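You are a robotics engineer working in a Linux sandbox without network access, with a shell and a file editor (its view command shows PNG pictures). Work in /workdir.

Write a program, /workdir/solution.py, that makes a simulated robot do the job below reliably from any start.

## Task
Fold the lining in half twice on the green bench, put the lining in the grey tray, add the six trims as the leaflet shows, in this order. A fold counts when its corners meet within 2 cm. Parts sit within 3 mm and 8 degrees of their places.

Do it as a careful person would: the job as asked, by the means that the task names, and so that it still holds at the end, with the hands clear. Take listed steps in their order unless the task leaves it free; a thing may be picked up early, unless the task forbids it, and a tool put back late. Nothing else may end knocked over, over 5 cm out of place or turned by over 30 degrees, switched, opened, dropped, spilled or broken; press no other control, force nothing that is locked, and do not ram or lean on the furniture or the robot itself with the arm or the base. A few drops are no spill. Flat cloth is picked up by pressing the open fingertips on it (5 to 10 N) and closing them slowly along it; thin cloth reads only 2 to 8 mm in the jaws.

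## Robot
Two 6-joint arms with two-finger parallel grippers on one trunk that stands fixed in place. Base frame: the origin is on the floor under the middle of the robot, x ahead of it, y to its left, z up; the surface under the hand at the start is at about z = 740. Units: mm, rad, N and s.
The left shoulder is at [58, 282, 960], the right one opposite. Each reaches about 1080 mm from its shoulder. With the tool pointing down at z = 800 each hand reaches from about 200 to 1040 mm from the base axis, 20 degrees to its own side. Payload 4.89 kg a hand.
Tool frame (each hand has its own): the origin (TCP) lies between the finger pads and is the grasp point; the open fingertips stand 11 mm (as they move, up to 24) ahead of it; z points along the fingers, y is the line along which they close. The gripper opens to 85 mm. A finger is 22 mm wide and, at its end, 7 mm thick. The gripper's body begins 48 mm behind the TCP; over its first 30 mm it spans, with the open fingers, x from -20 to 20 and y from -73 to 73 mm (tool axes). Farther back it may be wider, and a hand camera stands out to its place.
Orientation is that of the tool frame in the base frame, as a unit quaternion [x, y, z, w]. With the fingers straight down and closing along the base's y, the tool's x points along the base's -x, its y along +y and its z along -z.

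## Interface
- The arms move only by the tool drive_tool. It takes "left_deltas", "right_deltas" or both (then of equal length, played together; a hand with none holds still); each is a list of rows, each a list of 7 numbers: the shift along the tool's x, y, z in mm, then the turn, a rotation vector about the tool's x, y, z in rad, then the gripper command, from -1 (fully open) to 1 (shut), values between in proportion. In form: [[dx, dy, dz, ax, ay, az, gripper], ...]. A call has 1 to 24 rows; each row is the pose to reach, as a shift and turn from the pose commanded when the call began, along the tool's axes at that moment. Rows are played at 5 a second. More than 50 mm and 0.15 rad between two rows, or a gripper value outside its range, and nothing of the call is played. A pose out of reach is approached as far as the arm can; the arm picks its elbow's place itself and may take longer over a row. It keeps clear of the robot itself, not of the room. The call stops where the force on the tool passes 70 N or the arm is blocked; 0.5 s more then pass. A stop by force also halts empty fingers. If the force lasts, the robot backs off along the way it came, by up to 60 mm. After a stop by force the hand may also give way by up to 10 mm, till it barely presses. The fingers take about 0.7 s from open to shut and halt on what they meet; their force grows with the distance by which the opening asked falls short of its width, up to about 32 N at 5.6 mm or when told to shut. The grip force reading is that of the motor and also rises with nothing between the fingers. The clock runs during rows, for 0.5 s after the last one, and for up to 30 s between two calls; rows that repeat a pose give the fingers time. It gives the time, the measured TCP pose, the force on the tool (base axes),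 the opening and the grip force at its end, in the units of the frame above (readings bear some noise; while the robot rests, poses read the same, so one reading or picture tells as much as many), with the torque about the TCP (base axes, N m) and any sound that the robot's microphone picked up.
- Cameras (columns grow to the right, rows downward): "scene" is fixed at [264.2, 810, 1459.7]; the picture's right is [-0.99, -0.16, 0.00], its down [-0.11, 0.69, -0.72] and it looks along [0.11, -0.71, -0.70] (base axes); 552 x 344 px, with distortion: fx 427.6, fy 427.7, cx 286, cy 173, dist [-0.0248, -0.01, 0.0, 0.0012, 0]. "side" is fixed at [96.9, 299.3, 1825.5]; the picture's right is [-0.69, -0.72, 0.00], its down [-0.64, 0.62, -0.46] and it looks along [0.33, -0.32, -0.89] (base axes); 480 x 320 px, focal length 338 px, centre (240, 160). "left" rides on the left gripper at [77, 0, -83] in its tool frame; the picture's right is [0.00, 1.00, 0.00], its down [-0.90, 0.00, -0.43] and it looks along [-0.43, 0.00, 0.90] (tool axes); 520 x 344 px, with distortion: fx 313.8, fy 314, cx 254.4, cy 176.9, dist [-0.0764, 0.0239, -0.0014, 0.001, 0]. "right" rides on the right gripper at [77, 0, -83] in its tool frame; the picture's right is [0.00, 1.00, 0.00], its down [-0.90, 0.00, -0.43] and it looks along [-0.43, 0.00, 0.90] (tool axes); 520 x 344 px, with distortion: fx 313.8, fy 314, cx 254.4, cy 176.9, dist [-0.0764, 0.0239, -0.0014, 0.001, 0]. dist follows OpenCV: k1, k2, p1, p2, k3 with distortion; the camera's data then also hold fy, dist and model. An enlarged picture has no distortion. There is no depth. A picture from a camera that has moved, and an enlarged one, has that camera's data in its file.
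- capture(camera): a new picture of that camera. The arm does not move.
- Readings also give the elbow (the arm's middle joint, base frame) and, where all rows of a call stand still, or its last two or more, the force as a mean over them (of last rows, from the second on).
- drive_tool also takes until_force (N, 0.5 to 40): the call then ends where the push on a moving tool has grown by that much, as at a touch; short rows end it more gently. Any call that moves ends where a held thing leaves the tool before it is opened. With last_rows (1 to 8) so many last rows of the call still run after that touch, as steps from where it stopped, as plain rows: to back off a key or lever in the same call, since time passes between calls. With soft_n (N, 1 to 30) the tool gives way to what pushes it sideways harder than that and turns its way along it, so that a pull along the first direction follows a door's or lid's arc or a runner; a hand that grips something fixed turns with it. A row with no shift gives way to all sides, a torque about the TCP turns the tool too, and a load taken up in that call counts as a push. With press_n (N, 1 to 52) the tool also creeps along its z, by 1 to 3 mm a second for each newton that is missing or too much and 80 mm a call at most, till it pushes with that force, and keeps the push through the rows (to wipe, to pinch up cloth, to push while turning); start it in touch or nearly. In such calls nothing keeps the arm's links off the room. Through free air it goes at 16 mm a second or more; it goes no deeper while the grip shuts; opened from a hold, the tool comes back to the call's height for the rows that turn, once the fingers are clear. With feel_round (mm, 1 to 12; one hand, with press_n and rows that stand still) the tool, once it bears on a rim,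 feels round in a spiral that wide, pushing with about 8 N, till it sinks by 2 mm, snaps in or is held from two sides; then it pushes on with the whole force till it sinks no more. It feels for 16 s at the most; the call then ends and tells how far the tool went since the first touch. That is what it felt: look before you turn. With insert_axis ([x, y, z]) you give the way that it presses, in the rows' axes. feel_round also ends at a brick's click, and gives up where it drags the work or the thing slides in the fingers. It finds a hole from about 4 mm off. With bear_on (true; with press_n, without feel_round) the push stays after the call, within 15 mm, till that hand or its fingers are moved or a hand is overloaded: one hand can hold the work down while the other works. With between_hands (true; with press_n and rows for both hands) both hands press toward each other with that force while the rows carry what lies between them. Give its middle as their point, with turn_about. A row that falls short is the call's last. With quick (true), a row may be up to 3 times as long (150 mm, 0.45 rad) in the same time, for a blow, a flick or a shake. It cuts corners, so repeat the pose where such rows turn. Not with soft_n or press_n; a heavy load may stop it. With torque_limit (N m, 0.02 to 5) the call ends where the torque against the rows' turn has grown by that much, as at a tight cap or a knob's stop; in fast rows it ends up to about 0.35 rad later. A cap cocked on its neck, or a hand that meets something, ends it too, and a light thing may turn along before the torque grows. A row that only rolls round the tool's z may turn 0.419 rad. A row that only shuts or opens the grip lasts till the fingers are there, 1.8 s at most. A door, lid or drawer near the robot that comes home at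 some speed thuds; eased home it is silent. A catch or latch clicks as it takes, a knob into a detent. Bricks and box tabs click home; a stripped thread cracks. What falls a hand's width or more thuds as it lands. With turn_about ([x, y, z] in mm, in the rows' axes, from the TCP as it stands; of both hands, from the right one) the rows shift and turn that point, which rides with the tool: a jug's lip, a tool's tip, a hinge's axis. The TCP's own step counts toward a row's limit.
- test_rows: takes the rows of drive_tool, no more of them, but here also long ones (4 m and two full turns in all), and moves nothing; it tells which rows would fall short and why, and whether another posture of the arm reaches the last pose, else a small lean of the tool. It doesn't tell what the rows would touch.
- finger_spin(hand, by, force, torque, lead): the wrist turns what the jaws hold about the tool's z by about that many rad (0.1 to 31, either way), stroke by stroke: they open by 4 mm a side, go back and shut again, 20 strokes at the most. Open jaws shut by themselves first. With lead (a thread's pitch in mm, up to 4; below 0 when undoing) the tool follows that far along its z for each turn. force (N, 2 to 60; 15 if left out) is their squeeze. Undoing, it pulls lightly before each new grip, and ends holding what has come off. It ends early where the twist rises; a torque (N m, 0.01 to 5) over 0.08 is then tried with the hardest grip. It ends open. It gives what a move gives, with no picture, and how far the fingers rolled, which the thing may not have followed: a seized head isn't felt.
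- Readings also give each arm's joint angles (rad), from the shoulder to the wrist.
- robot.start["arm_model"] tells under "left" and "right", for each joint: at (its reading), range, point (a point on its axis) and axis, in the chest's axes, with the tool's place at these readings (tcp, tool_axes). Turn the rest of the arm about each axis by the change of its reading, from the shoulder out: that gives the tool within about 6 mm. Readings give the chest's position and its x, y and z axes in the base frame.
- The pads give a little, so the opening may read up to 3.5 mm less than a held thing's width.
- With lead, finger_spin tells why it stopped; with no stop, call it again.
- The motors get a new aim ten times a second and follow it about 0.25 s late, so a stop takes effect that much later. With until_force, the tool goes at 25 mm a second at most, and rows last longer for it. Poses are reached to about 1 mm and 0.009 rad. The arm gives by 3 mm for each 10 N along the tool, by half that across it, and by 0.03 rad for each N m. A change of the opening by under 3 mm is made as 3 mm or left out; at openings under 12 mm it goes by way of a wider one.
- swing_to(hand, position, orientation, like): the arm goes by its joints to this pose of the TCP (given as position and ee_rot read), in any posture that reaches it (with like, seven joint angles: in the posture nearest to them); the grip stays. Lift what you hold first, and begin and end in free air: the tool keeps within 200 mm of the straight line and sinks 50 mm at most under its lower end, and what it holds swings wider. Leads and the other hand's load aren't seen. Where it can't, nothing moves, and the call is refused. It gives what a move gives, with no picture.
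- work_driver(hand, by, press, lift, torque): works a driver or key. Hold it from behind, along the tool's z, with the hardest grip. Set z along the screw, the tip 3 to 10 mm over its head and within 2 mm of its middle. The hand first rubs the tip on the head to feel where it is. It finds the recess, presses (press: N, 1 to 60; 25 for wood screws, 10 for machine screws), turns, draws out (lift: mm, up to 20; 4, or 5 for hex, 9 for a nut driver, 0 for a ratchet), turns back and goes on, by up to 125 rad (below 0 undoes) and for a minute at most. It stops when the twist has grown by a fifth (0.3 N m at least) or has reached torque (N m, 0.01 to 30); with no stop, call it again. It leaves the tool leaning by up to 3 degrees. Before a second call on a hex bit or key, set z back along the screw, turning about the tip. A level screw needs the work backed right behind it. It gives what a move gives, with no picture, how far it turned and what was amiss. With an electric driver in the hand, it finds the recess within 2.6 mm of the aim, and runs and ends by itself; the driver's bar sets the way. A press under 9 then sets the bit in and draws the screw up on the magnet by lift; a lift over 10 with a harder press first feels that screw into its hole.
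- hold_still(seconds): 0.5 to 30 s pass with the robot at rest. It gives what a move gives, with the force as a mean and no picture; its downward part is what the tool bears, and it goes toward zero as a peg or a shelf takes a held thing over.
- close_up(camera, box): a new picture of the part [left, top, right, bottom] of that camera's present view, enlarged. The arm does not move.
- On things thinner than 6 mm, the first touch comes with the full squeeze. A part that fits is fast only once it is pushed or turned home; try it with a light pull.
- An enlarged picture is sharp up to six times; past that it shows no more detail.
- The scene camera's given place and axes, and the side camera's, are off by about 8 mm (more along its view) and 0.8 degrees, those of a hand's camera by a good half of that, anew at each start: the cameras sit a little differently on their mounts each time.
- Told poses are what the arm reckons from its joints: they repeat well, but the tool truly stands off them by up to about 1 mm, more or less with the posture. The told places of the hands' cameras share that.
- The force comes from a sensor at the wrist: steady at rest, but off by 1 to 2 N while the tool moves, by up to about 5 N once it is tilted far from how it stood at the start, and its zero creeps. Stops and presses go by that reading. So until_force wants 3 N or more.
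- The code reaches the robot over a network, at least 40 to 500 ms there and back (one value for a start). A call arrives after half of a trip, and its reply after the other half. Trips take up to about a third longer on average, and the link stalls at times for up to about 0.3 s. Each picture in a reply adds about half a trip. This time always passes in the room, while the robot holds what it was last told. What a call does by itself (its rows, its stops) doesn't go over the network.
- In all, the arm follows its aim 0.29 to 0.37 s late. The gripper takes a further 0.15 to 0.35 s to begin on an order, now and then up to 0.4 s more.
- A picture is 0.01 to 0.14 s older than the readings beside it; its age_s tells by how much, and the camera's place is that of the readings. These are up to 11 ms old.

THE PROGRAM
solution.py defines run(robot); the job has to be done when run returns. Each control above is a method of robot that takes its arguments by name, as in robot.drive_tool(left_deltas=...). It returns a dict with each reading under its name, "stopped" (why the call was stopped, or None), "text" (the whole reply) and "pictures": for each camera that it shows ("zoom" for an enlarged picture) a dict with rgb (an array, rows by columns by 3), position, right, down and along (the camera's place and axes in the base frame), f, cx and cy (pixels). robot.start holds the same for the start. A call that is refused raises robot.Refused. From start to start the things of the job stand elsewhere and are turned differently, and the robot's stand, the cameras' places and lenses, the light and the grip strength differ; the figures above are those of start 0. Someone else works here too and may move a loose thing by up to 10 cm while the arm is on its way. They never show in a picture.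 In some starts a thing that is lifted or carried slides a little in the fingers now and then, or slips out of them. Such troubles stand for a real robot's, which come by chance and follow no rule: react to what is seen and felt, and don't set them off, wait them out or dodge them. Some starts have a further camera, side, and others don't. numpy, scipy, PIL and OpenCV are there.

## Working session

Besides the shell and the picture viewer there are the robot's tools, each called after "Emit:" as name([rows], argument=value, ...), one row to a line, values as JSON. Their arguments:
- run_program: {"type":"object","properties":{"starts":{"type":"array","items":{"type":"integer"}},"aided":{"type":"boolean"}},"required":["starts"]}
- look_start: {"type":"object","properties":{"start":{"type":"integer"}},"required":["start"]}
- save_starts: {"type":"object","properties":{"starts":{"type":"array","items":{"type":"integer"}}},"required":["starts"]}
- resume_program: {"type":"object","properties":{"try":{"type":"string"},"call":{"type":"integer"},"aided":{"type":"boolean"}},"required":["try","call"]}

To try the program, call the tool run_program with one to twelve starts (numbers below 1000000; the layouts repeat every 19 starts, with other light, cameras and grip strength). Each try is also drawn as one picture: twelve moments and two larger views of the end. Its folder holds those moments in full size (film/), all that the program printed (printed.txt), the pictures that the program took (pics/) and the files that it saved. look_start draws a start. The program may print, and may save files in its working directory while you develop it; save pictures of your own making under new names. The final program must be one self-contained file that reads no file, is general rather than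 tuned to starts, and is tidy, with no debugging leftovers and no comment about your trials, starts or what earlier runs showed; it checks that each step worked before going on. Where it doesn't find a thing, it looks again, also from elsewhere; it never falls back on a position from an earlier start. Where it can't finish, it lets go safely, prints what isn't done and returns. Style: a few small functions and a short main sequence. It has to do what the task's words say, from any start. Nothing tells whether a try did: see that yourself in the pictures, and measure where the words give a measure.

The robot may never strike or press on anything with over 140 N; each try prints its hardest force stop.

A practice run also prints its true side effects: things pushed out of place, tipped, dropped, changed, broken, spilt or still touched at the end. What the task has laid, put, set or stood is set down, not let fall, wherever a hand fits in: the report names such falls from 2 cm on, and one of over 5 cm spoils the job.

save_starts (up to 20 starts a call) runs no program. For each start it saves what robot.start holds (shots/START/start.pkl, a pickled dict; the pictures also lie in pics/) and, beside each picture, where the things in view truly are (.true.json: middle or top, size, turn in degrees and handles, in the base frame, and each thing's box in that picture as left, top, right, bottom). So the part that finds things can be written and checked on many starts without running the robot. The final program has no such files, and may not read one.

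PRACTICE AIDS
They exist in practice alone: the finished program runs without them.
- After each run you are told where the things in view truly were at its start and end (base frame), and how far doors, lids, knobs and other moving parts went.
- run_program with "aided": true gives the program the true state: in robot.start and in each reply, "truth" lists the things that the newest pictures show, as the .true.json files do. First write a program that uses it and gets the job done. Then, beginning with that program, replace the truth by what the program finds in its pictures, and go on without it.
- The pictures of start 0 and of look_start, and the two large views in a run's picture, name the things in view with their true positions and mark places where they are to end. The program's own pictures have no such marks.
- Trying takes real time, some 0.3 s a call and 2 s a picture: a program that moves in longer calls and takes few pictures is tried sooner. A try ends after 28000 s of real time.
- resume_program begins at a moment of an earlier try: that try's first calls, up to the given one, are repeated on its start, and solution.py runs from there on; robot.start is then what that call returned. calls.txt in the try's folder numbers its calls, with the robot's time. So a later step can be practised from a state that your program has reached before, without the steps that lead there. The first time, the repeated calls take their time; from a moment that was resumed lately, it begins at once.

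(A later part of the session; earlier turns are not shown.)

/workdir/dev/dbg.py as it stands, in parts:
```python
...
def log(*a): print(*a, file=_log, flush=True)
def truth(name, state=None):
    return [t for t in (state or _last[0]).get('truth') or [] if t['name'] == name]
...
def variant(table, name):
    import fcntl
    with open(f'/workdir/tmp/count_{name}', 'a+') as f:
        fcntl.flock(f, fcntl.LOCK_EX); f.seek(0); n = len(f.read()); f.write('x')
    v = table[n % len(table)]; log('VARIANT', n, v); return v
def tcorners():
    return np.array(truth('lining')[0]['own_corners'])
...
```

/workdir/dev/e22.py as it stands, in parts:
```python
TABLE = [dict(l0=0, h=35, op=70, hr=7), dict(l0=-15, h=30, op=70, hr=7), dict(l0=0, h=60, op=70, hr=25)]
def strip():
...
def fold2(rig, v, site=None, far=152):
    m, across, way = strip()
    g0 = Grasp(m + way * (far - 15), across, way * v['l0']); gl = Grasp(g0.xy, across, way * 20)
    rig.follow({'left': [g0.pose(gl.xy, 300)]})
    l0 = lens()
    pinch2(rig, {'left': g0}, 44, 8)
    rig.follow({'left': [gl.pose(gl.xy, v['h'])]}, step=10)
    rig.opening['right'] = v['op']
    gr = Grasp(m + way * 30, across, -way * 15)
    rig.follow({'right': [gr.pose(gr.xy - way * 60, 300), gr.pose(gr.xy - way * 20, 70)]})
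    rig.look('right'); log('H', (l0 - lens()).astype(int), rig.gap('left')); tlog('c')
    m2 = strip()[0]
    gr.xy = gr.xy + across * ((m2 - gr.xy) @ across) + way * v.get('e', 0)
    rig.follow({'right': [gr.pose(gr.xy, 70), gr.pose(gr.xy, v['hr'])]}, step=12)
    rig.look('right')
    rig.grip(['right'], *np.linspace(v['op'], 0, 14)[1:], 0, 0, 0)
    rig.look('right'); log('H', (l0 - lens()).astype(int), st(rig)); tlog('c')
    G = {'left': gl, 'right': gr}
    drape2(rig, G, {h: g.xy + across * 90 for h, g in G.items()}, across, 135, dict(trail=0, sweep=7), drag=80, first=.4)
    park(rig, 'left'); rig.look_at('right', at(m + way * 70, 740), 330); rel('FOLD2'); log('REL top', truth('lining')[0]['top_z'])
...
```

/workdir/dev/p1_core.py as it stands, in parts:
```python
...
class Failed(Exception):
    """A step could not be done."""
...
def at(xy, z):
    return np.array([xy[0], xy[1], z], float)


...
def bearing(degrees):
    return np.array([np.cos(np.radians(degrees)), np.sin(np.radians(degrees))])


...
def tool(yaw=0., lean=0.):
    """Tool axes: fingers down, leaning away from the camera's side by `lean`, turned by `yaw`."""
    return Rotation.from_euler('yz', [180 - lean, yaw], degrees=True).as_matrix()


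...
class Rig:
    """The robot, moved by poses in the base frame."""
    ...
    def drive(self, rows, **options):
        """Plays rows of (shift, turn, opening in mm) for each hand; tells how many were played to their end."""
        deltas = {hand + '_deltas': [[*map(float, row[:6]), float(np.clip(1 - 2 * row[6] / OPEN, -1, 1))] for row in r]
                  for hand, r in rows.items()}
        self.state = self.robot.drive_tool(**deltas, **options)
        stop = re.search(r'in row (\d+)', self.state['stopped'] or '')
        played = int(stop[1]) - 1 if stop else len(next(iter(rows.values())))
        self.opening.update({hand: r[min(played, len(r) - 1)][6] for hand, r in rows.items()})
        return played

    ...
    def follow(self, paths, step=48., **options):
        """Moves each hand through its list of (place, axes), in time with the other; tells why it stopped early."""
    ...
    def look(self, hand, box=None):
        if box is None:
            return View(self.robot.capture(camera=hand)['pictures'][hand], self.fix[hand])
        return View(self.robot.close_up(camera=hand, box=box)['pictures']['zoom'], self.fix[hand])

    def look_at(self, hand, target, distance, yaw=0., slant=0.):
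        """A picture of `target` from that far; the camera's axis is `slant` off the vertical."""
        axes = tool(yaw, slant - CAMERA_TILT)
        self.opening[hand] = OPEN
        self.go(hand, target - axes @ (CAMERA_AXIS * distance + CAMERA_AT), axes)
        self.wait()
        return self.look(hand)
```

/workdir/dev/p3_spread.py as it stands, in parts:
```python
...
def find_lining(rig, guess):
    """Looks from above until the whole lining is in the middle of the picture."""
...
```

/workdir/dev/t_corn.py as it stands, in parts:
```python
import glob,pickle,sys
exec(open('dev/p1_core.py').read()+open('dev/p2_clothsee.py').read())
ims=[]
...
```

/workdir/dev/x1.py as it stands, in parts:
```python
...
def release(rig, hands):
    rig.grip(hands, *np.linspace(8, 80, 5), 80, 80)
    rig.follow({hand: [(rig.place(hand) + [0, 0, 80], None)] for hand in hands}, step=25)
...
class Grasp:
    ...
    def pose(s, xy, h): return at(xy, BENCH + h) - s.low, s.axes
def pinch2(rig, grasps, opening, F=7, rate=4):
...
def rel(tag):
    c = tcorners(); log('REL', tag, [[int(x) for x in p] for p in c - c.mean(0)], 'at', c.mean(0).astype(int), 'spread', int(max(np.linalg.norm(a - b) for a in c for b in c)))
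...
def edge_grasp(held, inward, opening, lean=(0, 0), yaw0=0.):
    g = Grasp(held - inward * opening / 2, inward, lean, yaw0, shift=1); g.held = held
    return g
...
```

```bash
cd /workdir; cat tmp/multi.py; cat runs/02[789]*/log.txt | grep -v pinch2| cut -c1-170; python3 - <<'E'
import cv2,glob,numpy as np
rows=[]
for d in sorted(glob.glob('runs/02[789]*')):
    f=sorted(glob.glob(d+'/s0*_r.png'))
    rows.append(np.hstack([cv2.resize(cv2.imread(f[i]),(347,229),interpolation=cv2.INTER_AREA) for i in (0,1,2,-1)]))
cv2.imwrite('tmp/a.png',np.vstack(rows))
E
```

```text
import sys,glob,cv2,numpy as np,os
# multi.py runprefix idx1,idx2,.. [crop l,t,r,b] : one row per run, negative indexes from the end
ds=sorted(glob.glob(f'/workdir/runs/{sys.argv[1]}*')); idx=[int(i) for i in sys.argv[2].split(',')]
crop=[int(i) for i in sys.argv[3].split(',')] if len(sys.argv)>3 else [0,0,520,344]
nc=int(sys.argv[4]) if len(sys.argv)>4 else len(idx)
W=min(1560//nc,520); H=int(W*(crop[3]-crop[1])/(crop[2]-crop[0])); ims=[]
for d in ds:
    fs=sorted(glob.glob(d+'/s[0-9]*.png'))
    for i in idx:
        try:
            f=fs[i-1 if i>0 else i]; im=cv2.resize(cv2.imread(f)[crop[1]:crop[3],crop[0]:crop[2]],(W,H),interpolation=cv2.INTER_CUBIC)
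            cv2.putText(im,d.split('start')[-1]+' '+os.path.basename(f)[:-4],(4,14),0,0.5,(0,255,255),1)
        except IndexError: im=np.zeros((H,W,3),np.uint8)
        ims.append(im)
while len(ims)%nc: ims.append(ims[0]*0)
cv2.imwrite('/workdir/tmp/a.png',np.vstack([np.hstack(ims[i:i+nc]) for i in range(0,len(ims),nc)]))
VARIANT 0 {'l0': 0, 'h': 35, 'op': 70, 'hr': 7}
    !call 1 drive_tool [] stopped=None ['left hand out of reach, approached as far as the arm can: row 12 (row 12: the arm would meet the other arm; short by 46.0 mm and 
    !call 2 drive_tool [] stopped=None ['left hand out of reach, approached as far as the arm can: row 1 (row 1: the arm would meet the other arm; short by 43.0 mm and 0.
    !call 6 drive_tool [] stopped=None ['left hand out of reach, approached as far as the arm can: row 1 (row 1: the arm would meet the other arm; short by 10.0 mm and 0.
    !call 7 drive_tool [] stopped=None ['right hand out of reach, approached as far as the arm can: row 1 (row 1: the arm would meet the other arm; short by 41.0 mm and 0
H [0 0] 0.0
c [[347, -326, 742], [341, -14, 745], [343, -9, 744], [346, -323, 741]] sides [3, 312, 5, 314] open 0.51 top 746.0 {}
    !call 9 drive_tool [] stopped=None ['right hand out of reach, approached as far as the arm can: row 1 (row 1: the arm would meet the other arm; short by 12.0 mm and 0
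    !call 10 drive_tool [] stopped=None ['right hand out of reach, approached as far as the arm can: row 1 (row 1: the arm would meet the other arm; short by 12.0 mm and 
H [0 0] l[ 479.9 -120.7 1002.2] F[0.3 0.  0.2] g0.0/25.6 r[ 549.4 -164.  1151.7] F[-0.8 -0.7 -1.2] g0.0/25.6
c [[347, -326, 742], [341, -14, 745], [343, -9, 744], [346, -323, 741]] sides [3, 312, 5, 314] open 0.51 top 746.0 {}
    !call 14 drive_tool [] stopped=None ['left hand out of reach, approached as far as the arm can: row 1 (row 1: the arm would meet the other arm; short by 5.0 mm and 0.
    !call 15 drive_tool [] stopped=None ['left hand out of reach, approached as far as the arm can: row 1 (row 1: the arm would meet the other arm; short by 9.0 mm and 0.
REL HANG [[2, -158, -1], [-3, 154, 2], [-1, 159, 1], [1, -155, -2]] at [ 344 -168  743] spread 317
    !call 19 drive_tool [] stopped=None ['left hand out of reach, approached as far as the arm can: row 1 (row 1: the arm would meet the other arm; short by 8.0 mm and 0.
    !call 20 drive_tool [] stopped=None ['right hand out of reach, approached as far as the arm can: row 1 (row 1: the arm would meet the other arm; short by 11.0 mm and 
REL DOWN [[2, -158, -1], [-3, 154, 2], [-1, 159, 1], [1, -155, -2]] at [ 344 -168  743] spread 317
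    !call 23 drive_tool [] stopped=None ['right hand out of reach, approached as far as the arm can: row 3 (row 3: the arm would meet the other arm; short by 6.0 mm and 0
    !call 24 drive_tool [] stopped=None ['right hand out of reach, approached as far as the arm can: row 1 (row 1: the arm would meet the other arm; short by 4.0 mm and 0
    !call 25 drive_tool [] stopped=None ['right hand out of reach, approached as far as the arm can: row 1 (row 1: the arm would meet the other arm; short by 4.0 mm and 0
REL FOLD2 [[2, -158, -1], [-3, 154, 2], [-1, 159, 1], [1, -155, -2]] at [ 344 -168  743] spread 317
REL top 746.0
VARIANT 1 {'l0': -15, 'h': 30, 'op': 70, 'hr': 7}
H [5 4] 3.2
c [[367, -322, 741], [364, -15, 745], [366, -11, 744], [365, -321, 741]] sides [2, 307, 4, 310] open 0.45 top 797.0 {}
H [37 12] l[ 479.9 -166.   793.4] F[-0.7 -0.9  0.2] g3.2/7.9 r[ 377.9 -166.9  773.8] F[-0.5  0.3  0.2] g10.8/32.0
c [[361, -310, 742], [356, -36, 746], [363, -17, 745], [364, -319, 741]] sides [9, 274, 20, 302] open 0.43 top 797.0 {}
REL HANG [[-22, -25, 3], [-39, 9, 20], [28, 40, -12], [33, -25, -11]] at [ 397 -280  753] spread 85
REL DOWN [[-31, -9, -1], [-48, 26, -1], [32, 33, 0], [48, -50, 2]] at [ 386 -210  742] spread 123
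REL FOLD2 [[-36, 2, -1], [-49, 25, -1], [38, 20, 0], [47, -49, 3]] at [ 378 -192  742] spread 121
REL top 773.0
VARIANT 2 {'l0': 0, 'h': 60, 'op': 70, 'hr': 25}
    !call 1 drive_tool [] stopped=None ['left hand out of reach, approached as far as the arm can: row 12 (row 12: the arm would meet the other arm; short by 46.0 mm and 
    !call 2 drive_tool [] stopped=None ['left hand out of reach, approached as far as the arm can: row 1 (row 1: the arm would meet the other arm; short by 43.0 mm and 0.
    !call 6 drive_tool [] stopped=None ['left hand out of reach, approached as far as the arm can: row 1 (row 1: the arm would meet the other arm; short by 7.0 mm and 0.0
    !call 7 drive_tool [] stopped=None ['right hand out of reach, approached as far as the arm can: row 1 (row 1: the arm would meet the other arm; short by 41.0 mm and 0
H [0 0] 0.0
c [[347, -326, 742], [341, -14, 745], [343, -9, 744], [346, -323, 741]] sides [3, 312, 5, 314] open 0.51 top 746.0 {}
    !call 9 drive_tool [] stopped=None ['right hand out of reach, approached as far as the arm can: row 1 (row 1: the arm would meet the other arm; short by 12.0 mm and 0
    !call 10 drive_tool [] stopped=None ['right hand out of reach, approached as far as the arm can: row 1 (row 1: the arm would meet the other arm; short by 12.0 mm and 
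H [0 0] l[ 480.2 -121.1  986.7] F[-0.4  0.   0.5] g0.0/26.3 r[ 549.4 -164.  1151.7] F[-0.7 -0.5 -1. ] g0.0/24.9
c [[347, -326, 742], [341, -14, 745], [343, -9, 744], [346, -323, 741]] sides [3, 312, 5, 314] open 0.51 top 746.0 {}
    !call 14 drive_tool [] stopped=None ['left hand out of reach, approached as far as the arm can: row 1 (row 1: the arm would meet the other arm; short by 4.0 mm and 0.
    !call 15 drive_tool [] stopped=None ['left hand out of reach, approached as far as the arm can: row 1 (row 1: the arm would meet the other arm; short by 9.0 mm and 0.
REL HANG [[2, -158, -1], [-3, 154, 2], [-1, 159, 1], [1, -155, -2]] at [ 344 -168  743] spread 317
    !call 19 drive_tool [] stopped=None ['left hand out of reach, approached as far as the arm can: row 1 (row 1: the arm would meet the other arm; short by 8.0 mm and 0.
    !call 20 drive_tool [] stopped=None ['right hand out of reach, approached as far as the arm can: row 1 (row 1: the arm would meet the other arm; short by 10.0 mm and 
REL DOWN [[2, -158, -1], [-3, 154, 2], [-1, 159, 1], [1, -155, -2]] at [ 344 -168  743] spread 317
    !call 23 drive_tool [] stopped=None ['right hand out of reach, approached as far as the arm can: row 3 (row 3: the arm would meet the other arm; short by 6.0 mm and 0
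    !call 24 drive_tool [] stopped=None ['right hand out of reach, approached as far as the arm can: row 1 (row 1: the arm would meet the other arm; short by 4.0 mm and 0
    !call 25 drive_tool [] stopped=None ['right hand out of reach, approached as far as the arm can: row 1 (row 1: the arm would meet the other arm; short by 5.0 mm and 0
    !call 28 drive_tool [] stopped=None ['left hand out of reach, approached as far as the arm can: row 1 (row 1: the arm would meet the other arm; short by 12.0 mm and 0
    !call 29 drive_tool [] stopped=None ['right hand out of reach, approached as far as the arm can: row 1 (row 1: the arm would meet the other arm; short by 41.0 mm and 
REL FOLD2 [[2, -158, -1], [-3, 154, 2], [-1, 159, 1], [1, -155, -2]] at [ 344 -168  743] spread 317
REL top 746.0
```

View /workdir/tmp/a.png

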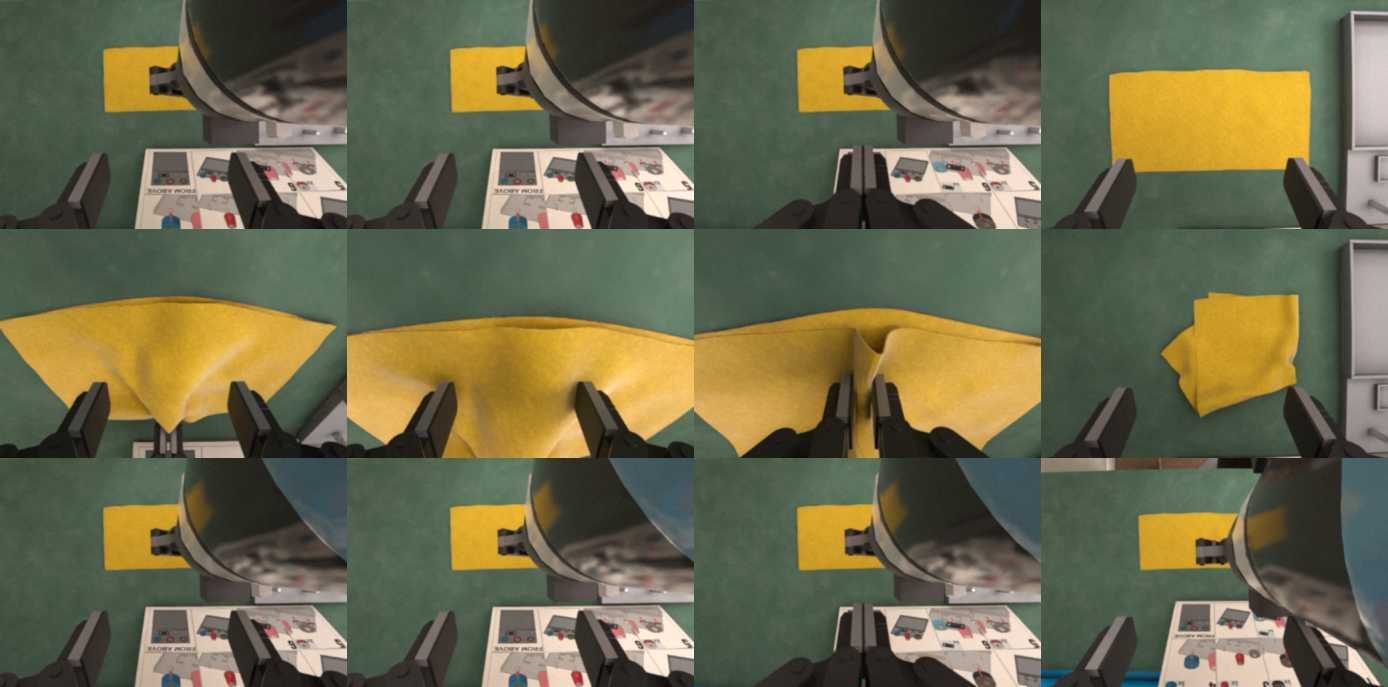

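```bash
cd /workdir; python3 - <<'E'
s=open('dev/p1_core.py').read()
s=s.replace("""        stop = re.search""","""        short = [float(miss) for miss in re.findall(r'short by ([\\d.]+) mm', self.state['text'])]
        if max(short, default=0) > 10:
            raise Failed('the arm cannot get there')
        stop = re.search""")
open('dev/p1_core.py','w').write(s)
s=open('dev/e22.py').read()
s=s.replace("TABLE = [dict(l0=0, h=35, op=70, hr=7), dict(l0=-15, h=30, op=70, hr=7), dict(l0=0, h=60, op=70, hr=25)]","TABLE = [dict(l0=20, h=55, op=75, hr=7), dict(l0=20, h=90, op=80, hr=35), dict(l0=20, h=130, op=80, hr=70)]")
s=s.replace("rig.follow({'left': [g0.pose(gl.xy, 300)]})","gr = Grasp(m, across, -way * 15); rig.follow({'left': [g0.pose(gl.xy, 300)], 'right': [gr.pose(m - way * 20, 300)]})")
s=s.replace("rig.follow({'right': [gr.pose(gr.xy - way * 60, 300), gr.pose(gr.xy - way * 20, 70)]})","rig.follow({'right': [gr.pose(gr.xy - way * 20, v['h'] + 30)]})")
s=s.replace("""    gr.xy = gr.xy + across * ((m2 - gr.xy) @ across) + way * v.get('e', 0)
    rig.follow({'right': [gr.pose(gr.xy, 70), gr.pose(gr.xy, v['hr'])]}, step=12)""","""    gr.xy = gr.xy + across * ((m2 - gr.xy) @ across) + way * v.get('e', 0)
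    rig.follow({'right': [gr.pose(gr.xy, v['h'] + 20), gr.pose(gr.xy, v['hr'])]}, step=12)""")
open('dev/e22.py','w').write(s)
E
cat > tmp/rows.py <<'E'
import cv2,glob,numpy as np,sys
# rows.py 'glob' idx,idx [cam] : one row per run
rows=[];idx=[int(i) for i in sys.argv[2].split(',')]; cam=sys.argv[3] if len(sys.argv)>3 else '?'
W=min(1400//len(idx),440);H=W*344//520
for d in sorted(glob.glob('/workdir/runs/'+sys.argv[1])):
    f=sorted(glob.glob(d+f'/s0*_{cam}.png')); r=[]
    for i in idx:
        try: im=cv2.resize(cv2.imread(f[i]),(W,H),interpolation=cv2.INTER_AREA); cv2.putText(im,d.split('/')[-1].replace('start','')+' '+f[i][-10:-4],(3,12),0,.4,(0,255,255))
        except IndexError: im=np.zeros((H,W,3),np.uint8)
        r.append(im)
    rows.append(np.hstack(r))
cv2.imwrite('/workdir/tmp/a.png',np.vstack(rows))
E
rm tmp/count_e22; dev/mk x1 x2 e22
```

```text
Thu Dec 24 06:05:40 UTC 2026
```

Emit:
resume_program(try="024_start171", call=57, aided=true)

```text
start 171: the program ran to its end; ended at 201 s after 26 calls; force stops 0; side effects: none; picture: runs/030_start171/film.png
truly, at the start (base frame, mm): lining middle [407.0, -355.0, 753.0], its own corners [[380.0, -401.0, 741.0], [317.0, -346.0, 741.0], [361.0, -203.0, 741.0], [522.0, -417.0, 741.0]], 38% lying open; green bench top [620.0, 125.0, 740.0], turned 90.0 degrees; grey tray top [360.0, 170.0, 746.0], turned -90.0 degrees; small webbing roll middle [540.0, 433.0, 761.0], turned -9.0 degrees; small thread cone middle [466.0, 446.0, 788.0], turned -84.0 degrees; zip tape roll middle [418.0, 368.0, 764.0], turned -84.0 degrees; wound bobbin middle [406.0, 421.0, 755.0], turned 35.0 degrees; wound bobbin middle [357.0, 361.0, 755.0], turned -50.0 degrees; strap buckle middle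 [247.0, 392.0, 755.0], turned 75.0 degrees; tray leaflet middle [690.0, -10.0, 873.0], turned -90.0 degrees; trims board middle [400.0, 401.0, 747.0], turned -84.0 degrees; grey tray middle [420.0, 170.0, 774.0], turned -90.0 degrees
truly, at the end (base frame, mm): lining middle [422.0, -84.0, 745.0], its own corners [[357.0, -159.0, 743.0], [355.0, -149.0, 741.0], [359.0, -161.0, 741.0], [366.0, -167.0, 745.0]], 25% lying open; green bench top [620.0, 125.0, 740.0], turned 90.0 degrees; grey tray top [360.0, 170.0, 746.0], turned -90.0 degrees; small webbing roll middle [540.0, 433.0, 761.0], turned -9.0 degrees; small thread cone middle [466.0, 446.0, 788.0], turned -84.0 degrees; zip tape roll middle [418.0, 368.0, 764.0], turned -84.0 degrees; wound bobbin middle [406.0, 421.0, 755.0], turned 35.0 degrees; wound bobbin middle [357.0, 361.0, 755.0], turned -50.0 degrees; strap buckle middle [247.0, 392.0, 755.0], turned 75.0 degrees; tray leaflet middle [690.0, -10.0, 873.0], turned -90.0 degrees; trims board middle [400.0, 401.0, 747.0], turned -84.0 degrees; grey tray middle [420.0, 170.0, 774.0], turned -90.0 degrees
```

Emit:
resume_program(try="024_start171", call=57, aided=true)

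```text
start 171: the program ran to its end; ended at 190 s after 26 calls; force stops 0; side effects: none; picture: runs/031_start171/film.png
truly, at the start (base frame, mm): lining middle [407.0, -355.0, 753.0], its own corners [[380.0, -401.0, 741.0], [317.0, -346.0, 741.0], [361.0, -203.0, 741.0], [522.0, -417.0, 741.0]], 38% lying open; green bench top [620.0, 125.0, 740.0], turned 90.0 degrees; grey tray top [360.0, 170.0, 746.0], turned -90.0 degrees; small webbing roll middle [540.0, 433.0, 761.0], turned -9.0 degrees; small thread cone middle [466.0, 446.0, 788.0], turned -84.0 degrees; zip tape roll middle [418.0, 368.0, 764.0], turned -84.0 degrees; wound bobbin middle [406.0, 421.0, 755.0], turned 35.0 degrees; wound bobbin middle [357.0, 361.0, 755.0], turned -50.0 degrees; strap buckle middle [247.0, 392.0, 755.0], turned 75.0 degrees; tray leaflet middle [690.0, -10.0, 873.0], turned -90.0 degrees; trims board middle [400.0, 401.0, 747.0], turned -84.0 degrees; grey tray middle [420.0, 170.0, 774.0], turned -90.0 degrees
truly, at the end (base frame, mm): lining middle [420.0, -101.0, 747.0], its own corners [[334.0, -151.0, 741.0], [350.0, -154.0, 741.0], [356.0, -174.0, 741.0], [348.0, -169.0, 751.0]], 25% lying open; green bench top [620.0, 125.0, 740.0], turned 90.0 degrees; grey tray top [360.0, 170.0, 746.0], turned -90.0 degrees; small webbing roll middle [540.0, 433.0, 761.0], turned -9.0 degrees; small thread cone middle [466.0, 446.0, 788.0], turned -84.0 degrees; zip tape roll middle [418.0, 368.0, 764.0], turned -84.0 degrees; wound bobbin middle [406.0, 421.0, 755.0], turned 35.0 degrees; wound bobbin middle [357.0, 361.0, 755.0], turned -50.0 degrees; strap buckle middle [247.0, 392.0, 755.0], turned 75.0 degrees; tray leaflet middle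 [690.0, -10.0, 873.0], turned -90.0 degrees; trims board middle [400.0, 401.0, 747.0], turned -84.0 degrees; grey tray middle [420.0, 170.0, 774.0], turned -90.0 degrees
```

Emit:
resume_program(try="024_start171", call=57, aided=true)

```text
start 171: the program ran to its end; ended at 203 s after 26 calls; force stops 0; side effects: none; picture: runs/032_start171/film.png
truly, at the start (base frame, mm): lining middle [407.0, -355.0, 753.0], its own corners [[380.0, -401.0, 741.0], [317.0, -346.0, 741.0], [361.0, -203.0, 741.0], [522.0, -417.0, 741.0]], 38% lying open; green bench top [620.0, 125.0, 740.0], turned 90.0 degrees; grey tray top [360.0, 170.0, 746.0], turned -90.0 degrees; small webbing roll middle [540.0, 433.0, 761.0], turned -9.0 degrees; small thread cone middle [466.0, 446.0, 788.0], turned -84.0 degrees; zip tape roll middle [418.0, 368.0, 764.0], turned -84.0 degrees; wound bobbin middle [406.0, 421.0, 755.0], turned 35.0 degrees; wound bobbin middle [357.0, 361.0, 755.0], turned -50.0 degrees; strap buckle middle [247.0, 392.0, 755.0], turned 75.0 degrees; tray leaflet middle [690.0, -10.0, 873.0], turned -90.0 degrees; trims board middle [400.0, 401.0, 747.0], turned -84.0 degrees; grey tray middle [420.0, 170.0, 774.0], turned -90.0 degrees
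truly, at the end (base frame, mm): lining middle [432.0, -92.0, 747.0], its own corners [[332.0, -124.0, 741.0], [368.0, -165.0, 741.0], [389.0, -191.0, 741.0], [380.0, -138.0, 744.0]], 29% lying open; green bench top [620.0, 125.0, 740.0], turned 90.0 degrees; grey tray top [360.0, 170.0, 746.0], turned -90.0 degrees; small webbing roll middle [540.0, 433.0, 761.0], turned -9.0 degrees; small thread cone middle [466.0, 446.0, 788.0], turned -84.0 degrees; zip tape roll middle [418.0, 368.0, 764.0], turned -84.0 degrees; wound bobbin middle [406.0, 421.0, 755.0], turned 35.0 degrees; wound bobbin middle [357.0, 361.0, 755.0], turned -50.0 degrees; strap buckle middle [247.0, 392.0, 755.0], turned 75.0 degrees; tray leaflet middle [690.0, -10.0, 873.0], turned -90.0 degrees; trims board middle [400.0, 401.0, 747.0], turned -84.0 degrees; grey tray middle [420.0, 170.0, 774.0], turned -90.0 degrees
```

```bash
cd /workdir; cat runs/03[012]*/log.txt | grep -v pinch2| cut -c1-170; python3 tmp/rows.py '03[012]*' 0,1,2,-1 r
```

```text
VARIANT 0 {'l0': 20, 'h': 55, 'op': 75, 'hr': 7}
H [39 39] 2.7
c [[370, -305, 741], [365, -33, 745], [367, -28, 744], [368, -303, 741]] sides [2, 272, 5, 275] open 0.42 top 810.0 {}
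H [102 100] l[ 478.4 -166.   817.7] F[-3.1 -0.6 -0.7] g2.7/19.3 r[ 377.6 -168.   774. ] F[1.7 0.1 1.9] g2.7/31.7
c [[360, -275, 741], [353, -66, 744], [355, -61, 743], [359, -274, 741]] sides [1, 209, 5, 213] open 0.34 top 809.0 {}
REL HANG [[6, -8, -2], [-5, 9, 8], [-4, 10, 0], [2, -10, -6]] at [ 364 -272  784] spread 25
REL DOWN [[4, -5, 1], [-3, 12, 0], [-3, -1, 0], [2, -6, 0]] at [ 353 -179  741] spread 18
REL FOLD2 [[-2, 0, 0], [-4, 10, -1], [0, -2, -1], [6, -8, 2]] at [ 359 -159  742] spread 21
REL top 770.0
VARIANT 1 {'l0': 20, 'h': 90, 'op': 80, 'hr': 35}
H [86 84] 3.2
c [[379, -282, 741], [374, -57, 745], [377, -52, 744], [377, -282, 741]] sides [2, 225, 5, 230] open 0.34 top 846.0 {}
H [120 113] l[ 479.3 -165.5  853.4] F[-0.6 -0.8  0. ] g3.2/13.4 r[ 377.2 -168.6  801.9] F[-0.7  0.3 -0.3] g3.2/6.4
c [[374, -265, 742], [367, -74, 743], [371, -66, 742], [373, -267, 741]] sides [2, 191, 9, 201] open 0.3 top 846.0 {}
REL HANG [[8, -11, 3], [-6, 8, 11], [-1, 10, -3], [-1, -6, -10]] at [ 374 -260  786] spread 27
REL DOWN [[-12, 3, -1], [3, 14, -1], [9, -8, -1], [-1, -8, 5]] at [ 346 -170  742] spread 25
REL FOLD2 [[-13, 11, -2], [3, 8, -2], [9, -12, -2], [1, -7, 7]] at [ 347 -162  743] spread 31
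REL top 773.0
VARIANT 2 {'l0': 20, 'h': 130, 'op': 80, 'hr': 70}
H [204 198] 3.2
c [[380, -227, 741], [381, -119, 741], [383, -111, 741], [379, -226, 741]] sides [1, 108, 8, 115] open 0.17 top 886.0 {}
H [221 212] l[ 479.1 -165.6  893.2] F[-0.3 -0.5 -0.3] g3.2/13.4 r[ 378.  -170.6  837.2] F[-0.5 -0.2  0. ] g2.4/31.6
c [[378, -228, 741], [385, -138, 742], [385, -125, 742], [382, -226, 741]] sides [4, 90, 13, 101] open 0.16 top 886.0 {}
REL HANG [[-10, -23, 28], [-12, 17, -10], [7, 16, -30], [14, -10, 12]] at [ 374 -272  772] spread 72
REL DOWN [[-19, 19, 3], [-4, -5, -1], [15, -34, -1], [8, 19, 0]] at [ 370 -181  742] spread 64
REL FOLD2 [[-35, 30, 0], [0, -10, 0], [21, -36, 0], [12, 16, 2]] at [ 367 -154  741] spread 87
REL top 770.0
```

View /workdir/tmp/a.png

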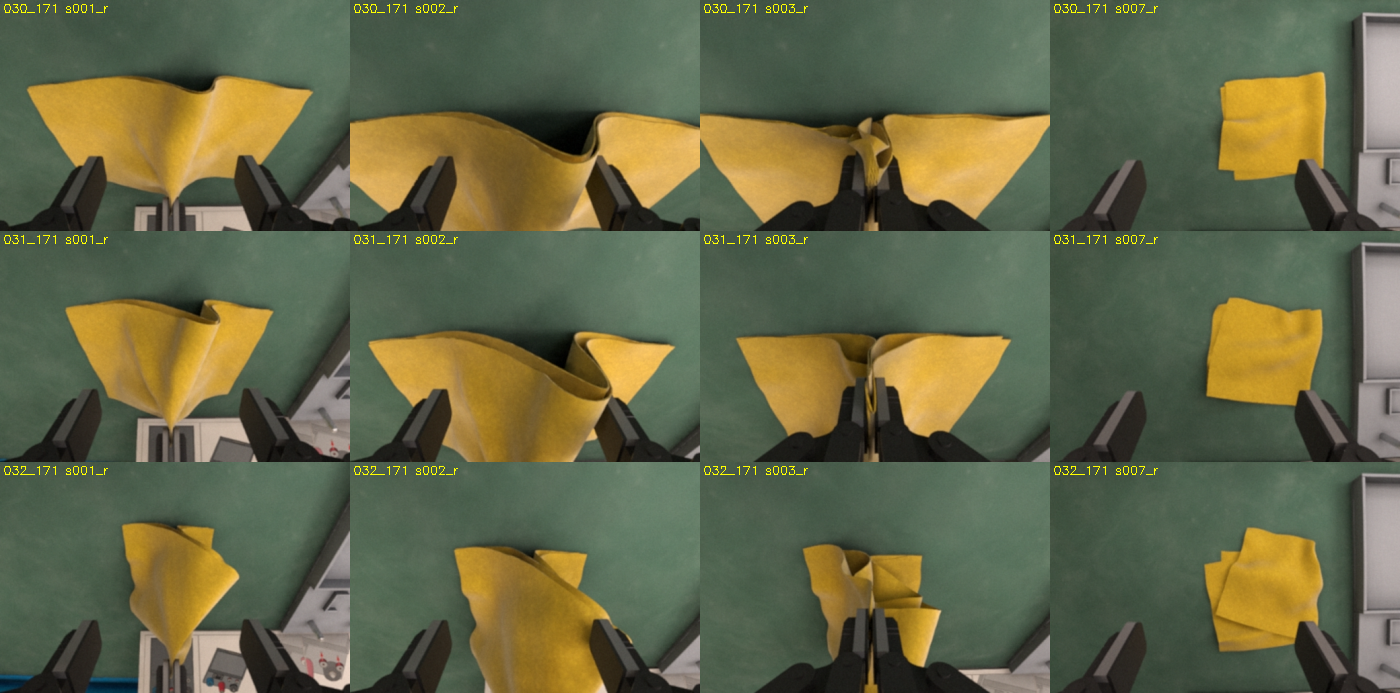

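```bash
cd /workdir; tail -2 runs/030*/calls.txt
cat > dev/e23.py <<'E'
TABLE = [dict(u=70, D=40, op=54, t=4), dict(u=30, D=40, op=54, t=4), dict(u=50, D=34, op=50, t=0)]
def run(robot):
    rig = Rig(robot); v = variant(TABLE, 'e23')
    c = tcorners()[:, :2]; d = np.array([0, 1.]); side = np.array([1., 0])
    edge = c.mean(0)
    g = edge_grasp(edge + side * v['u'] + d * v['D'], d, v['op'], -d * v['t'])
    rig.follow({'right': [g.pose(g.xy, 200)]})
    rel('BEFORE')
    pinch2(rig, {'right': g}, v['op'], 7); rig.look('right'); rel('PINCHED')
    p = g.held
    rig.follow({'right': [g.pose(p - d * 10, 30), g.pose(p - d * 60, 60)]}, step=12); rig.look('right'); rel('UP')
    rig.follow({'right': [g.pose(p - d * 180, 60), g.pose(p - d * 230, 10)]}, step=12); rig.look('right'); rel('DOWN')
    release(rig, ['right'])
    rig.look_at('right', at(p - d * 190, 740), 300); rel('END'); log('REL top', truth('lining')[0]['top_z'])
E
dev/mk x1 x2 e23
```

```text
82 200.5 s hold_still
83 200.6 s capture
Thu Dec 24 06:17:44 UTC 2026
```

Emit:
resume_program(try="030_start171", call=83, aided=true)

```text
start 171: the program ran to its end; ended at 225 s after 15 calls; force stops 0; side effects: none; picture: runs/033_start171/film.png
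truly, at the start (base frame, mm): lining middle [407.0, -355.0, 753.0], its own corners [[380.0, -401.0, 741.0], [317.0, -346.0, 741.0], [361.0, -203.0, 741.0], [522.0, -417.0, 741.0]], 38% lying open; green bench top [620.0, 125.0, 740.0], turned 90.0 degrees; grey tray top [360.0, 170.0, 746.0], turned -90.0 degrees; small webbing roll middle [540.0, 433.0, 761.0], turned -9.0 degrees; small thread cone middle [466.0, 446.0, 788.0], turned -84.0 degrees; zip tape roll middle [418.0, 368.0, 764.0], turned -84.0 degrees; wound bobbin middle [406.0, 421.0, 755.0], turned 35.0 degrees; wound bobbin middle [357.0, 361.0, 755.0], turned -50.0 degrees; strap buckle middle [247.0, 392.0, 755.0], turned 75.0 degrees; tray leaflet middle [690.0, -10.0, 873.0], turned -90.0 degrees; trims board middle [400.0, 401.0, 747.0], turned -84.0 degrees; grey tray middle [420.0, 170.0, 774.0], turned -90.0 degrees
truly, at the end (base frame, mm): lining middle [426.0, -241.0, 744.0], its own corners [[358.0, -387.0, 741.0], [357.0, -156.0, 741.0], [366.0, -179.0, 741.0], [367.0, -387.0, 741.0]], 42% lying open; green bench top [620.0, 125.0, 740.0], turned 90.0 degrees; grey tray top [360.0, 170.0, 746.0], turned -90.0 degrees; small webbing roll middle [540.0, 433.0, 761.0], turned -9.0 degrees; small thread cone middle [466.0, 446.0, 788.0], turned -84.0 degrees; zip tape roll middle [418.0, 368.0, 764.0], turned -84.0 degrees; wound bobbin middle [406.0, 421.0, 755.0], turned 35.0 degrees; wound bobbin middle [357.0, 361.0, 755.0], turned -50.0 degrees; strap buckle middle [247.0, 392.0, 755.0], turned 75.0 degrees; trims board middle [400.0, 401.0, 747.0], turned -84.0 degrees; tray leaflet middle [690.0, -10.0, 873.0], turned -90.0 degrees; grey tray middle [420.0, 170.0, 774.0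], turned -90.0 degrees; roll of pouch cloth middle [854.0, -400.0, 782.0], turned -180.0 degrees
```

Emit:
resume_program(try="030_start171", call=83, aided=true)

```text
start 171: the program ran to its end; ended at 225 s after 15 calls; force stops 0; side effects: none; picture: runs/034_start171/film.png
truly, at the start (base frame, mm): lining middle [407.0, -355.0, 753.0], its own corners [[380.0, -401.0, 741.0], [317.0, -346.0, 741.0], [361.0, -203.0, 741.0], [522.0, -417.0, 741.0]], 38% lying open; green bench top [620.0, 125.0, 740.0], turned 90.0 degrees; grey tray top [360.0, 170.0, 746.0], turned -90.0 degrees; small webbing roll middle [540.0, 433.0, 761.0], turned -9.0 degrees; small thread cone middle [466.0, 446.0, 788.0], turned -84.0 degrees; zip tape roll middle [418.0, 368.0, 764.0], turned -84.0 degrees; wound bobbin middle [406.0, 421.0, 755.0], turned 35.0 degrees; wound bobbin middle [357.0, 361.0, 755.0], turned -50.0 degrees; strap buckle middle [247.0, 392.0, 755.0], turned 75.0 degrees; tray leaflet middle [690.0, -10.0, 873.0], turned -90.0 degrees; trims board middle [400.0, 401.0, 747.0], turned -84.0 degrees; grey tray middle [420.0, 170.0, 774.0], turned -90.0 degrees
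truly, at the end (base frame, mm): lining middle [417.0, -285.0, 747.0], its own corners [[359.0, -370.0, 763.0], [310.0, -207.0, 741.0], [364.0, -374.0, 742.0], [365.0, -366.0, 746.0]], 31% lying open; green bench top [620.0, 125.0, 740.0], turned 90.0 degrees; grey tray top [360.0, 170.0, 746.0], turned -90.0 degrees; small webbing roll middle [540.0, 433.0, 761.0], turned -9.0 degrees; small thread cone middle [466.0, 446.0, 788.0], turned -84.0 degrees; zip tape roll middle [418.0, 368.0, 764.0], turned -84.0 degrees; wound bobbin middle [406.0, 421.0, 755.0], turned 35.0 degrees; wound bobbin middle [357.0, 361.0, 755.0], turned -50.0 degrees; strap buckle middle [247.0, 392.0, 755.0], turned 75.0 degrees; trims board middle [400.0, 401.0, 747.0], turned -84.0 degrees; grey tray middle [420.0, 170.0, 774.0], turned -90.0 degrees; tray leaflet middle [690.0, -10.0, 873.0], turned -90.0 degrees
```

Emit:
resume_program(try="030_start171", call=83, aided=true)

```text
start 171: the program ran to its end; ended at 225 s after 15 calls; force stops 0; side effects: none; picture: runs/035_start171/film.png
truly, at the start (base frame, mm): lining middle [407.0, -355.0, 753.0], its own corners [[380.0, -401.0, 741.0], [317.0, -346.0, 741.0], [361.0, -203.0, 741.0], [522.0, -417.0, 741.0]], 38% lying open; green bench top [620.0, 125.0, 740.0], turned 90.0 degrees; grey tray top [360.0, 170.0, 746.0], turned -90.0 degrees; small webbing roll middle [540.0, 433.0, 761.0], turned -9.0 degrees; small thread cone middle [466.0, 446.0, 788.0], turned -84.0 degrees; zip tape roll middle [418.0, 368.0, 764.0], turned -84.0 degrees; wound bobbin middle [406.0, 421.0, 755.0], turned 35.0 degrees; wound bobbin middle [357.0, 361.0, 755.0], turned -50.0 degrees; strap buckle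 middle [247.0, 392.0, 755.0], turned 75.0 degrees; tray leaflet middle [690.0, -10.0, 873.0], turned -90.0 degrees; trims board middle [400.0, 401.0, 747.0], turned -84.0 degrees; grey tray middle [420.0, 170.0, 774.0], turned -90.0 degrees
truly, at the end (base frame, mm): lining middle [416.0, -204.0, 747.0], its own corners [[359.0, -378.0, 741.0], [359.0, -154.0, 741.0], [360.0, -170.0, 740.0], [303.0, -198.0, 745.0]], 38% lying open; green bench top [620.0, 125.0, 740.0], turned 90.0 degrees; grey tray top [360.0, 170.0, 746.0], turned -90.0 degrees; small webbing roll middle [540.0, 433.0, 761.0], turned -9.0 degrees; small thread cone middle [466.0, 446.0, 788.0], turned -84.0 degrees; zip tape roll middle [418.0, 368.0, 764.0], turned -84.0 degrees; wound bobbin middle [406.0, 421.0, 755.0], turned 35.0 degrees; wound bobbin middle [357.0, 361.0, 755.0], turned -50.0 degrees; strap buckle middle [247.0, 392.0, 755.0], turned 75.0 degrees; trims board middle [400.0, 401.0, 747.0], turned -84.0 degrees; grey tray middle [420.0, 170.0, 774.0], turned -90.0 degrees; tray leaflet middle [690.0, -10.0, 873.0], turned -90.0 degrees
```

```bash
cd /workdir; cat runs/03[345]*/log.txt | sed 's/pinch2.*->//' | cut -c1-170; python3 tmp/rows.py '03[345]*' 0,1,2,-1 r
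```

```text
VARIANT 0 {'u': 70, 'D': 40, 'op': 54, 't': 4}
REL BEFORE [[-2, 0, 0], [-4, 10, -1], [0, -2, -1], [6, -8, 2]] at [ 359 -159  742] spread 21
[1-5 s0 t211 r290]  True l[ 449.8  380.4 1080. ] F[-0.3  0.2 -0.2] g20.0/0.1 r[ 430.7 -119.9  766.5] F[-0.3 -2.1  6.9] g1.9/31.7
REL PINCHED [[2, 33, 24], [-21, -22, -20], [-1, -34, -20], [21, 24, 15]] at [ 380 -122  761] spread 81
REL UP [[18, 25, 33], [-20, 1, -42], [-13, -12, -42], [16, -14, 51]] at [ 376 -148  783] spread 101
REL DOWN [[8, -62, 20], [-19, 81, -18], [-10, 58, -18], [22, -78, 16]] at [ 376 -237  759] spread 168
REL END [[-4, -109, 0], [-5, 121, 0], [4, 98, 0], [5, -109, 0]] at [ 362 -277  741] spread 231
REL top 765.0
VARIANT 1 {'u': 30, 'D': 40, 'op': 54, 't': 4}
REL BEFORE [[-2, 0, 0], [-4, 10, -1], [0, -2, -1], [6, -8, 2]] at [ 359 -159  742] spread 21
[1-5 s0 t211 r32]  True l[ 449.7  380.3 1080. ] F[ 0.3 -0.1 -0.3] g20.0/0.1 r[ 389.1 -119.1  766.5] F[-0.4 -2.2  8. ] g4.1/31.7
REL PINCHED [[2, 4, 18], [-6, -2, -9], [3, -7, -3], [1, 6, -5]] at [ 367 -125  749] spread 29
REL UP [[11, -1, 34], [-33, 23, -48], [12, -23, 3], [10, 0, 10]] at [ 357 -180  789] spread 97
REL DOWN [[16, -32, 24], [-44, 114, -12], [13, -52, -12], [15, -30, 0]] at [ 354 -321  753] spread 175
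REL END [[9, -40, 15], [-39, 122, -7], [14, -44, -6], [15, -36, -2]] at [ 349 -329  748] spread 175
REL top 768.0
VARIANT 2 {'u': 50, 'D': 34, 'op': 50, 't': 0}
REL BEFORE [[-2, 0, 0], [-4, 10, -1], [0, -2, -1], [6, -8, 2]] at [ 359 -159  742] spread 21
[1-5 s0 t211 r38]  True l[ 449.7  380.3 1079.9] F[ 0.2  0.  -0.4] g20.0/0.1 r[ 410.4 -126.1  766.7] F[-0.5 -1.7  5.6] g11.9/27.9
REL PINCHED [[1, 1, 12], [-8, 1, -7], [-5, -9, -8], [12, 5, 3]] at [ 370 -150  749] spread 25
REL UP [[1, -34, 48], [-3, 22, -16], [-1, 10, -17], [3, 2, -14]] at [ 362 -171  758] spread 85
REL DOWN [[17, -149, 12], [12, 70, -5], [13, 54, -6], [-43, 25, -1]] at [ 346 -224  746] spread 220
REL END [[13, -153, 0], [13, 71, 0], [14, 55, -1], [-42, 27, 3]] at [ 345 -225  741] spread 224
REL top 764.0
```

View /workdir/tmp/a.png

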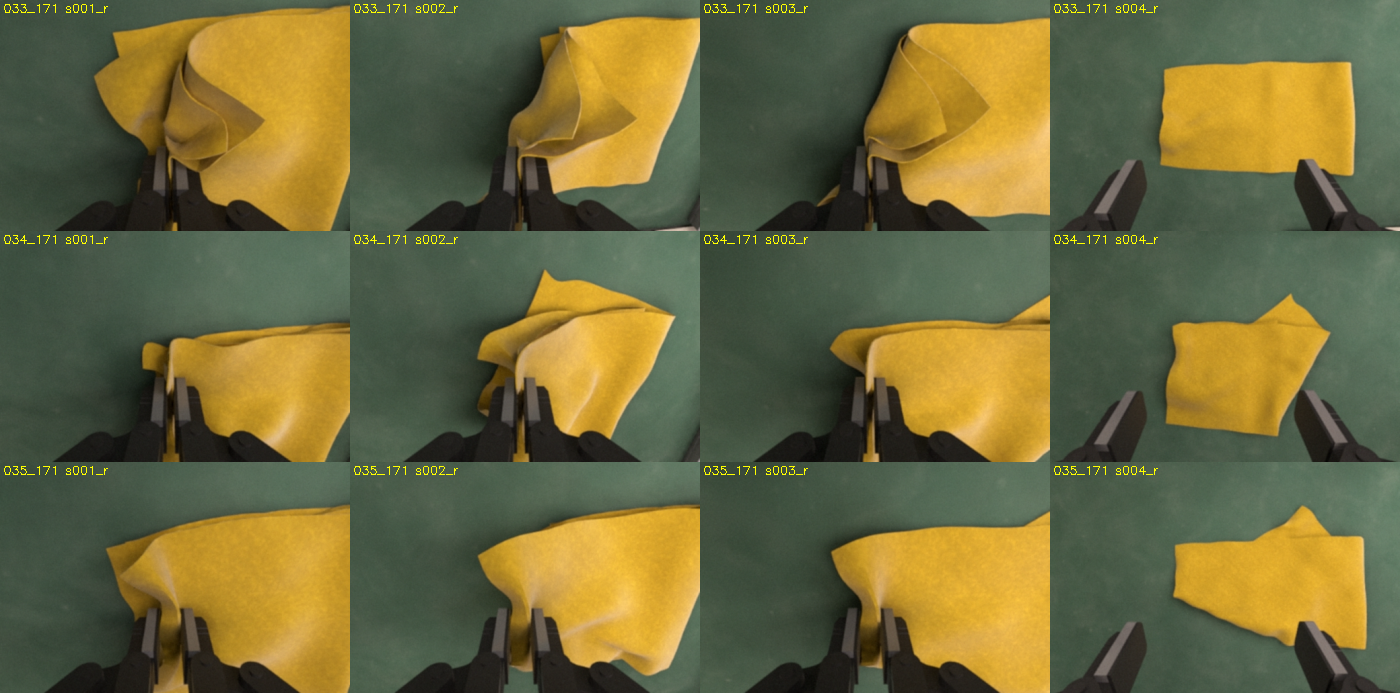

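```bash
cd /workdir
cat > dev/e24.py <<'E'
TABLE = [dict(u=0, k=15, op=44, F=8, h=50), dict(u=45, k=15, op=44, F=8, h=50), dict(u=0, k=15, op=30, F=8, h=45)]
def transfer(rig, v, L, home, H='left'):
    c = tcorners()[:, :2].mean(0)
    (cx, cy), (w, h), a = cv2.minAreaRect(L.outline.astype(np.float32)); d = bearing((a + 45) % 90 - 45 + 90); side = np.array([d[1], -d[0]])
    m = np.array([cx, cy]) + side * v['u']
    o = L.outline[np.abs((L.outline - m) @ side) < 20]; far = ((o - m) @ d).max()
    g = Grasp(m + d * (far - v['k']), side, d * v.get('lean', 0), yaw0=v.get('yaw', -90))
    rig.follow({'right': [(np.array([400., -400, 1080]), tool())], H: [g.pose(g.xy, 250)]})
    rel('BEFORE'); log(m, far, d)
    pinch2(rig, {H: g}, v['op'], v['F']); rig.look(H); rel('PINCHED')
    p = g.xy; e = home + side * v['u'] + d * (far - v['k'])
    rig.follow({H: [g.pose(p + d * 5, 25), g.pose(p + d * 25, v['h'])]}, step=10); rig.look(H); rel('UP')
    rig.follow({H: [g.pose([e[0], 100], v['h']), g.pose(e - d * 40, v['h'] - 5), g.pose(e, 14)]}, step=12); rig.look(H); rel('DOWN')
    release(rig, [H])
    rig.look_at(H, at(home, 746), 350); rel('END'); log('REL top', truth('lining')[0]['top_z'])
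def run(robot):
    rig = Rig(robot); v = variant(TABLE, 'e24')
    transfer(rig, v, find_lining(rig, np.array([420, -90.])), np.array([360., 175]))
E
dev/mk x1 x2 e24; sed -n '/^def find_lining/,/^def /p' dev/p3_spread.py
```

```text
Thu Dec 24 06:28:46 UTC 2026
def find_lining(rig, guess):
    """Looks from above until the whole lining is in the middle of the picture."""
    for hand in HANDS:
        if rig.place(hand)[2] < TRAVEL - 5:
            rig.go(hand, at(rig.place(hand), TRAVEL))
    if rig.place('left')[1] < 250:
        park(rig, 'left')
    elsewhere = [np.array(xy, float) for xy in ([450, -450], [450, -100], [600, -600], [450, 150])]
    for _ in range(8):
        lining = Lining(rig.look_at('right', at(guess + [70, 0], BENCH), 520))
        if lining.area and lining.whole and np.linalg.norm(lining.centre - guess) < 60:
            return lining
        if not lining.area and not elsewhere:
            break
        guess = lining.centre if lining.area else elsewhere.pop(0)
    raise Failed('the lining was not found')


def pinch(rig, grasps, opening=PINCH):
```

Emit:
resume_program(try="030_start171", call=83, aided=true)

```text
start 171: the program ran to its end; ended at 238 s after 20 calls; force stops 0; side effects: none; picture: runs/036_start171/film.png
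truly, at the start (base frame, mm): lining middle [407.0, -355.0, 753.0], its own corners [[380.0, -401.0, 741.0], [317.0, -346.0, 741.0], [361.0, -203.0, 741.0], [522.0, -417.0, 741.0]], 38% lying open; green bench top [620.0, 125.0, 740.0], turned 90.0 degrees; grey tray top [360.0, 170.0, 746.0], turned -90.0 degrees; small webbing roll middle [540.0, 433.0, 761.0], turned -9.0 degrees; small thread cone middle [466.0, 446.0, 788.0], turned -84.0 degrees; zip tape roll middle [418.0, 368.0, 764.0], turned -84.0 degrees; wound bobbin middle [406.0, 421.0, 755.0], turned 35.0 degrees; wound bobbin middle [357.0, 361.0, 755.0], turned -50.0 degrees; strap buckle middle [247.0, 392.0, 755.0], turned 75.0 degrees; tray leaflet middle [690.0, -10.0, 873.0], turned -90.0 degrees; trims board middle [400.0, 401.0, 747.0], turned -84.0 degrees; grey tray middle [420.0, 170.0, 774.0], turned -90.0 degrees
truly, at the end (base frame, mm): lining middle [357.0, 203.0, 751.0], its own corners [[291.0, 119.0, 748.0], [294.0, 134.0, 747.0], [305.0, 117.0, 747.0], [302.0, 109.0, 750.0]], 27% lying open; green bench top [620.0, 125.0, 740.0], turned 90.0 degrees; grey tray top [360.0, 170.0, 746.0], turned -90.0 degrees; small webbing roll middle [540.0, 433.0, 761.0], turned -9.0 degrees; small thread cone middle [466.0, 446.0, 788.0], turned -84.0 degrees; zip tape roll middle [418.0, 368.0, 764.0], turned -84.0 degrees; wound bobbin middle [406.0, 421.0, 755.0], turned 35.0 degrees; wound bobbin middle [357.0, 361.0, 755.0], turned -50.0 degrees; strap buckle middle [247.0, 392.0, 755.0], turned 75.0 degrees; grey tray middle [420.0, 170.0, 774.0], turned -90.0 degrees; trims board middle [400.0, 401.0, 747.0], turned -84.0 degrees; tray leaflet middle [690.0, -10.0, 873.0], turned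 -90.0 degrees
```

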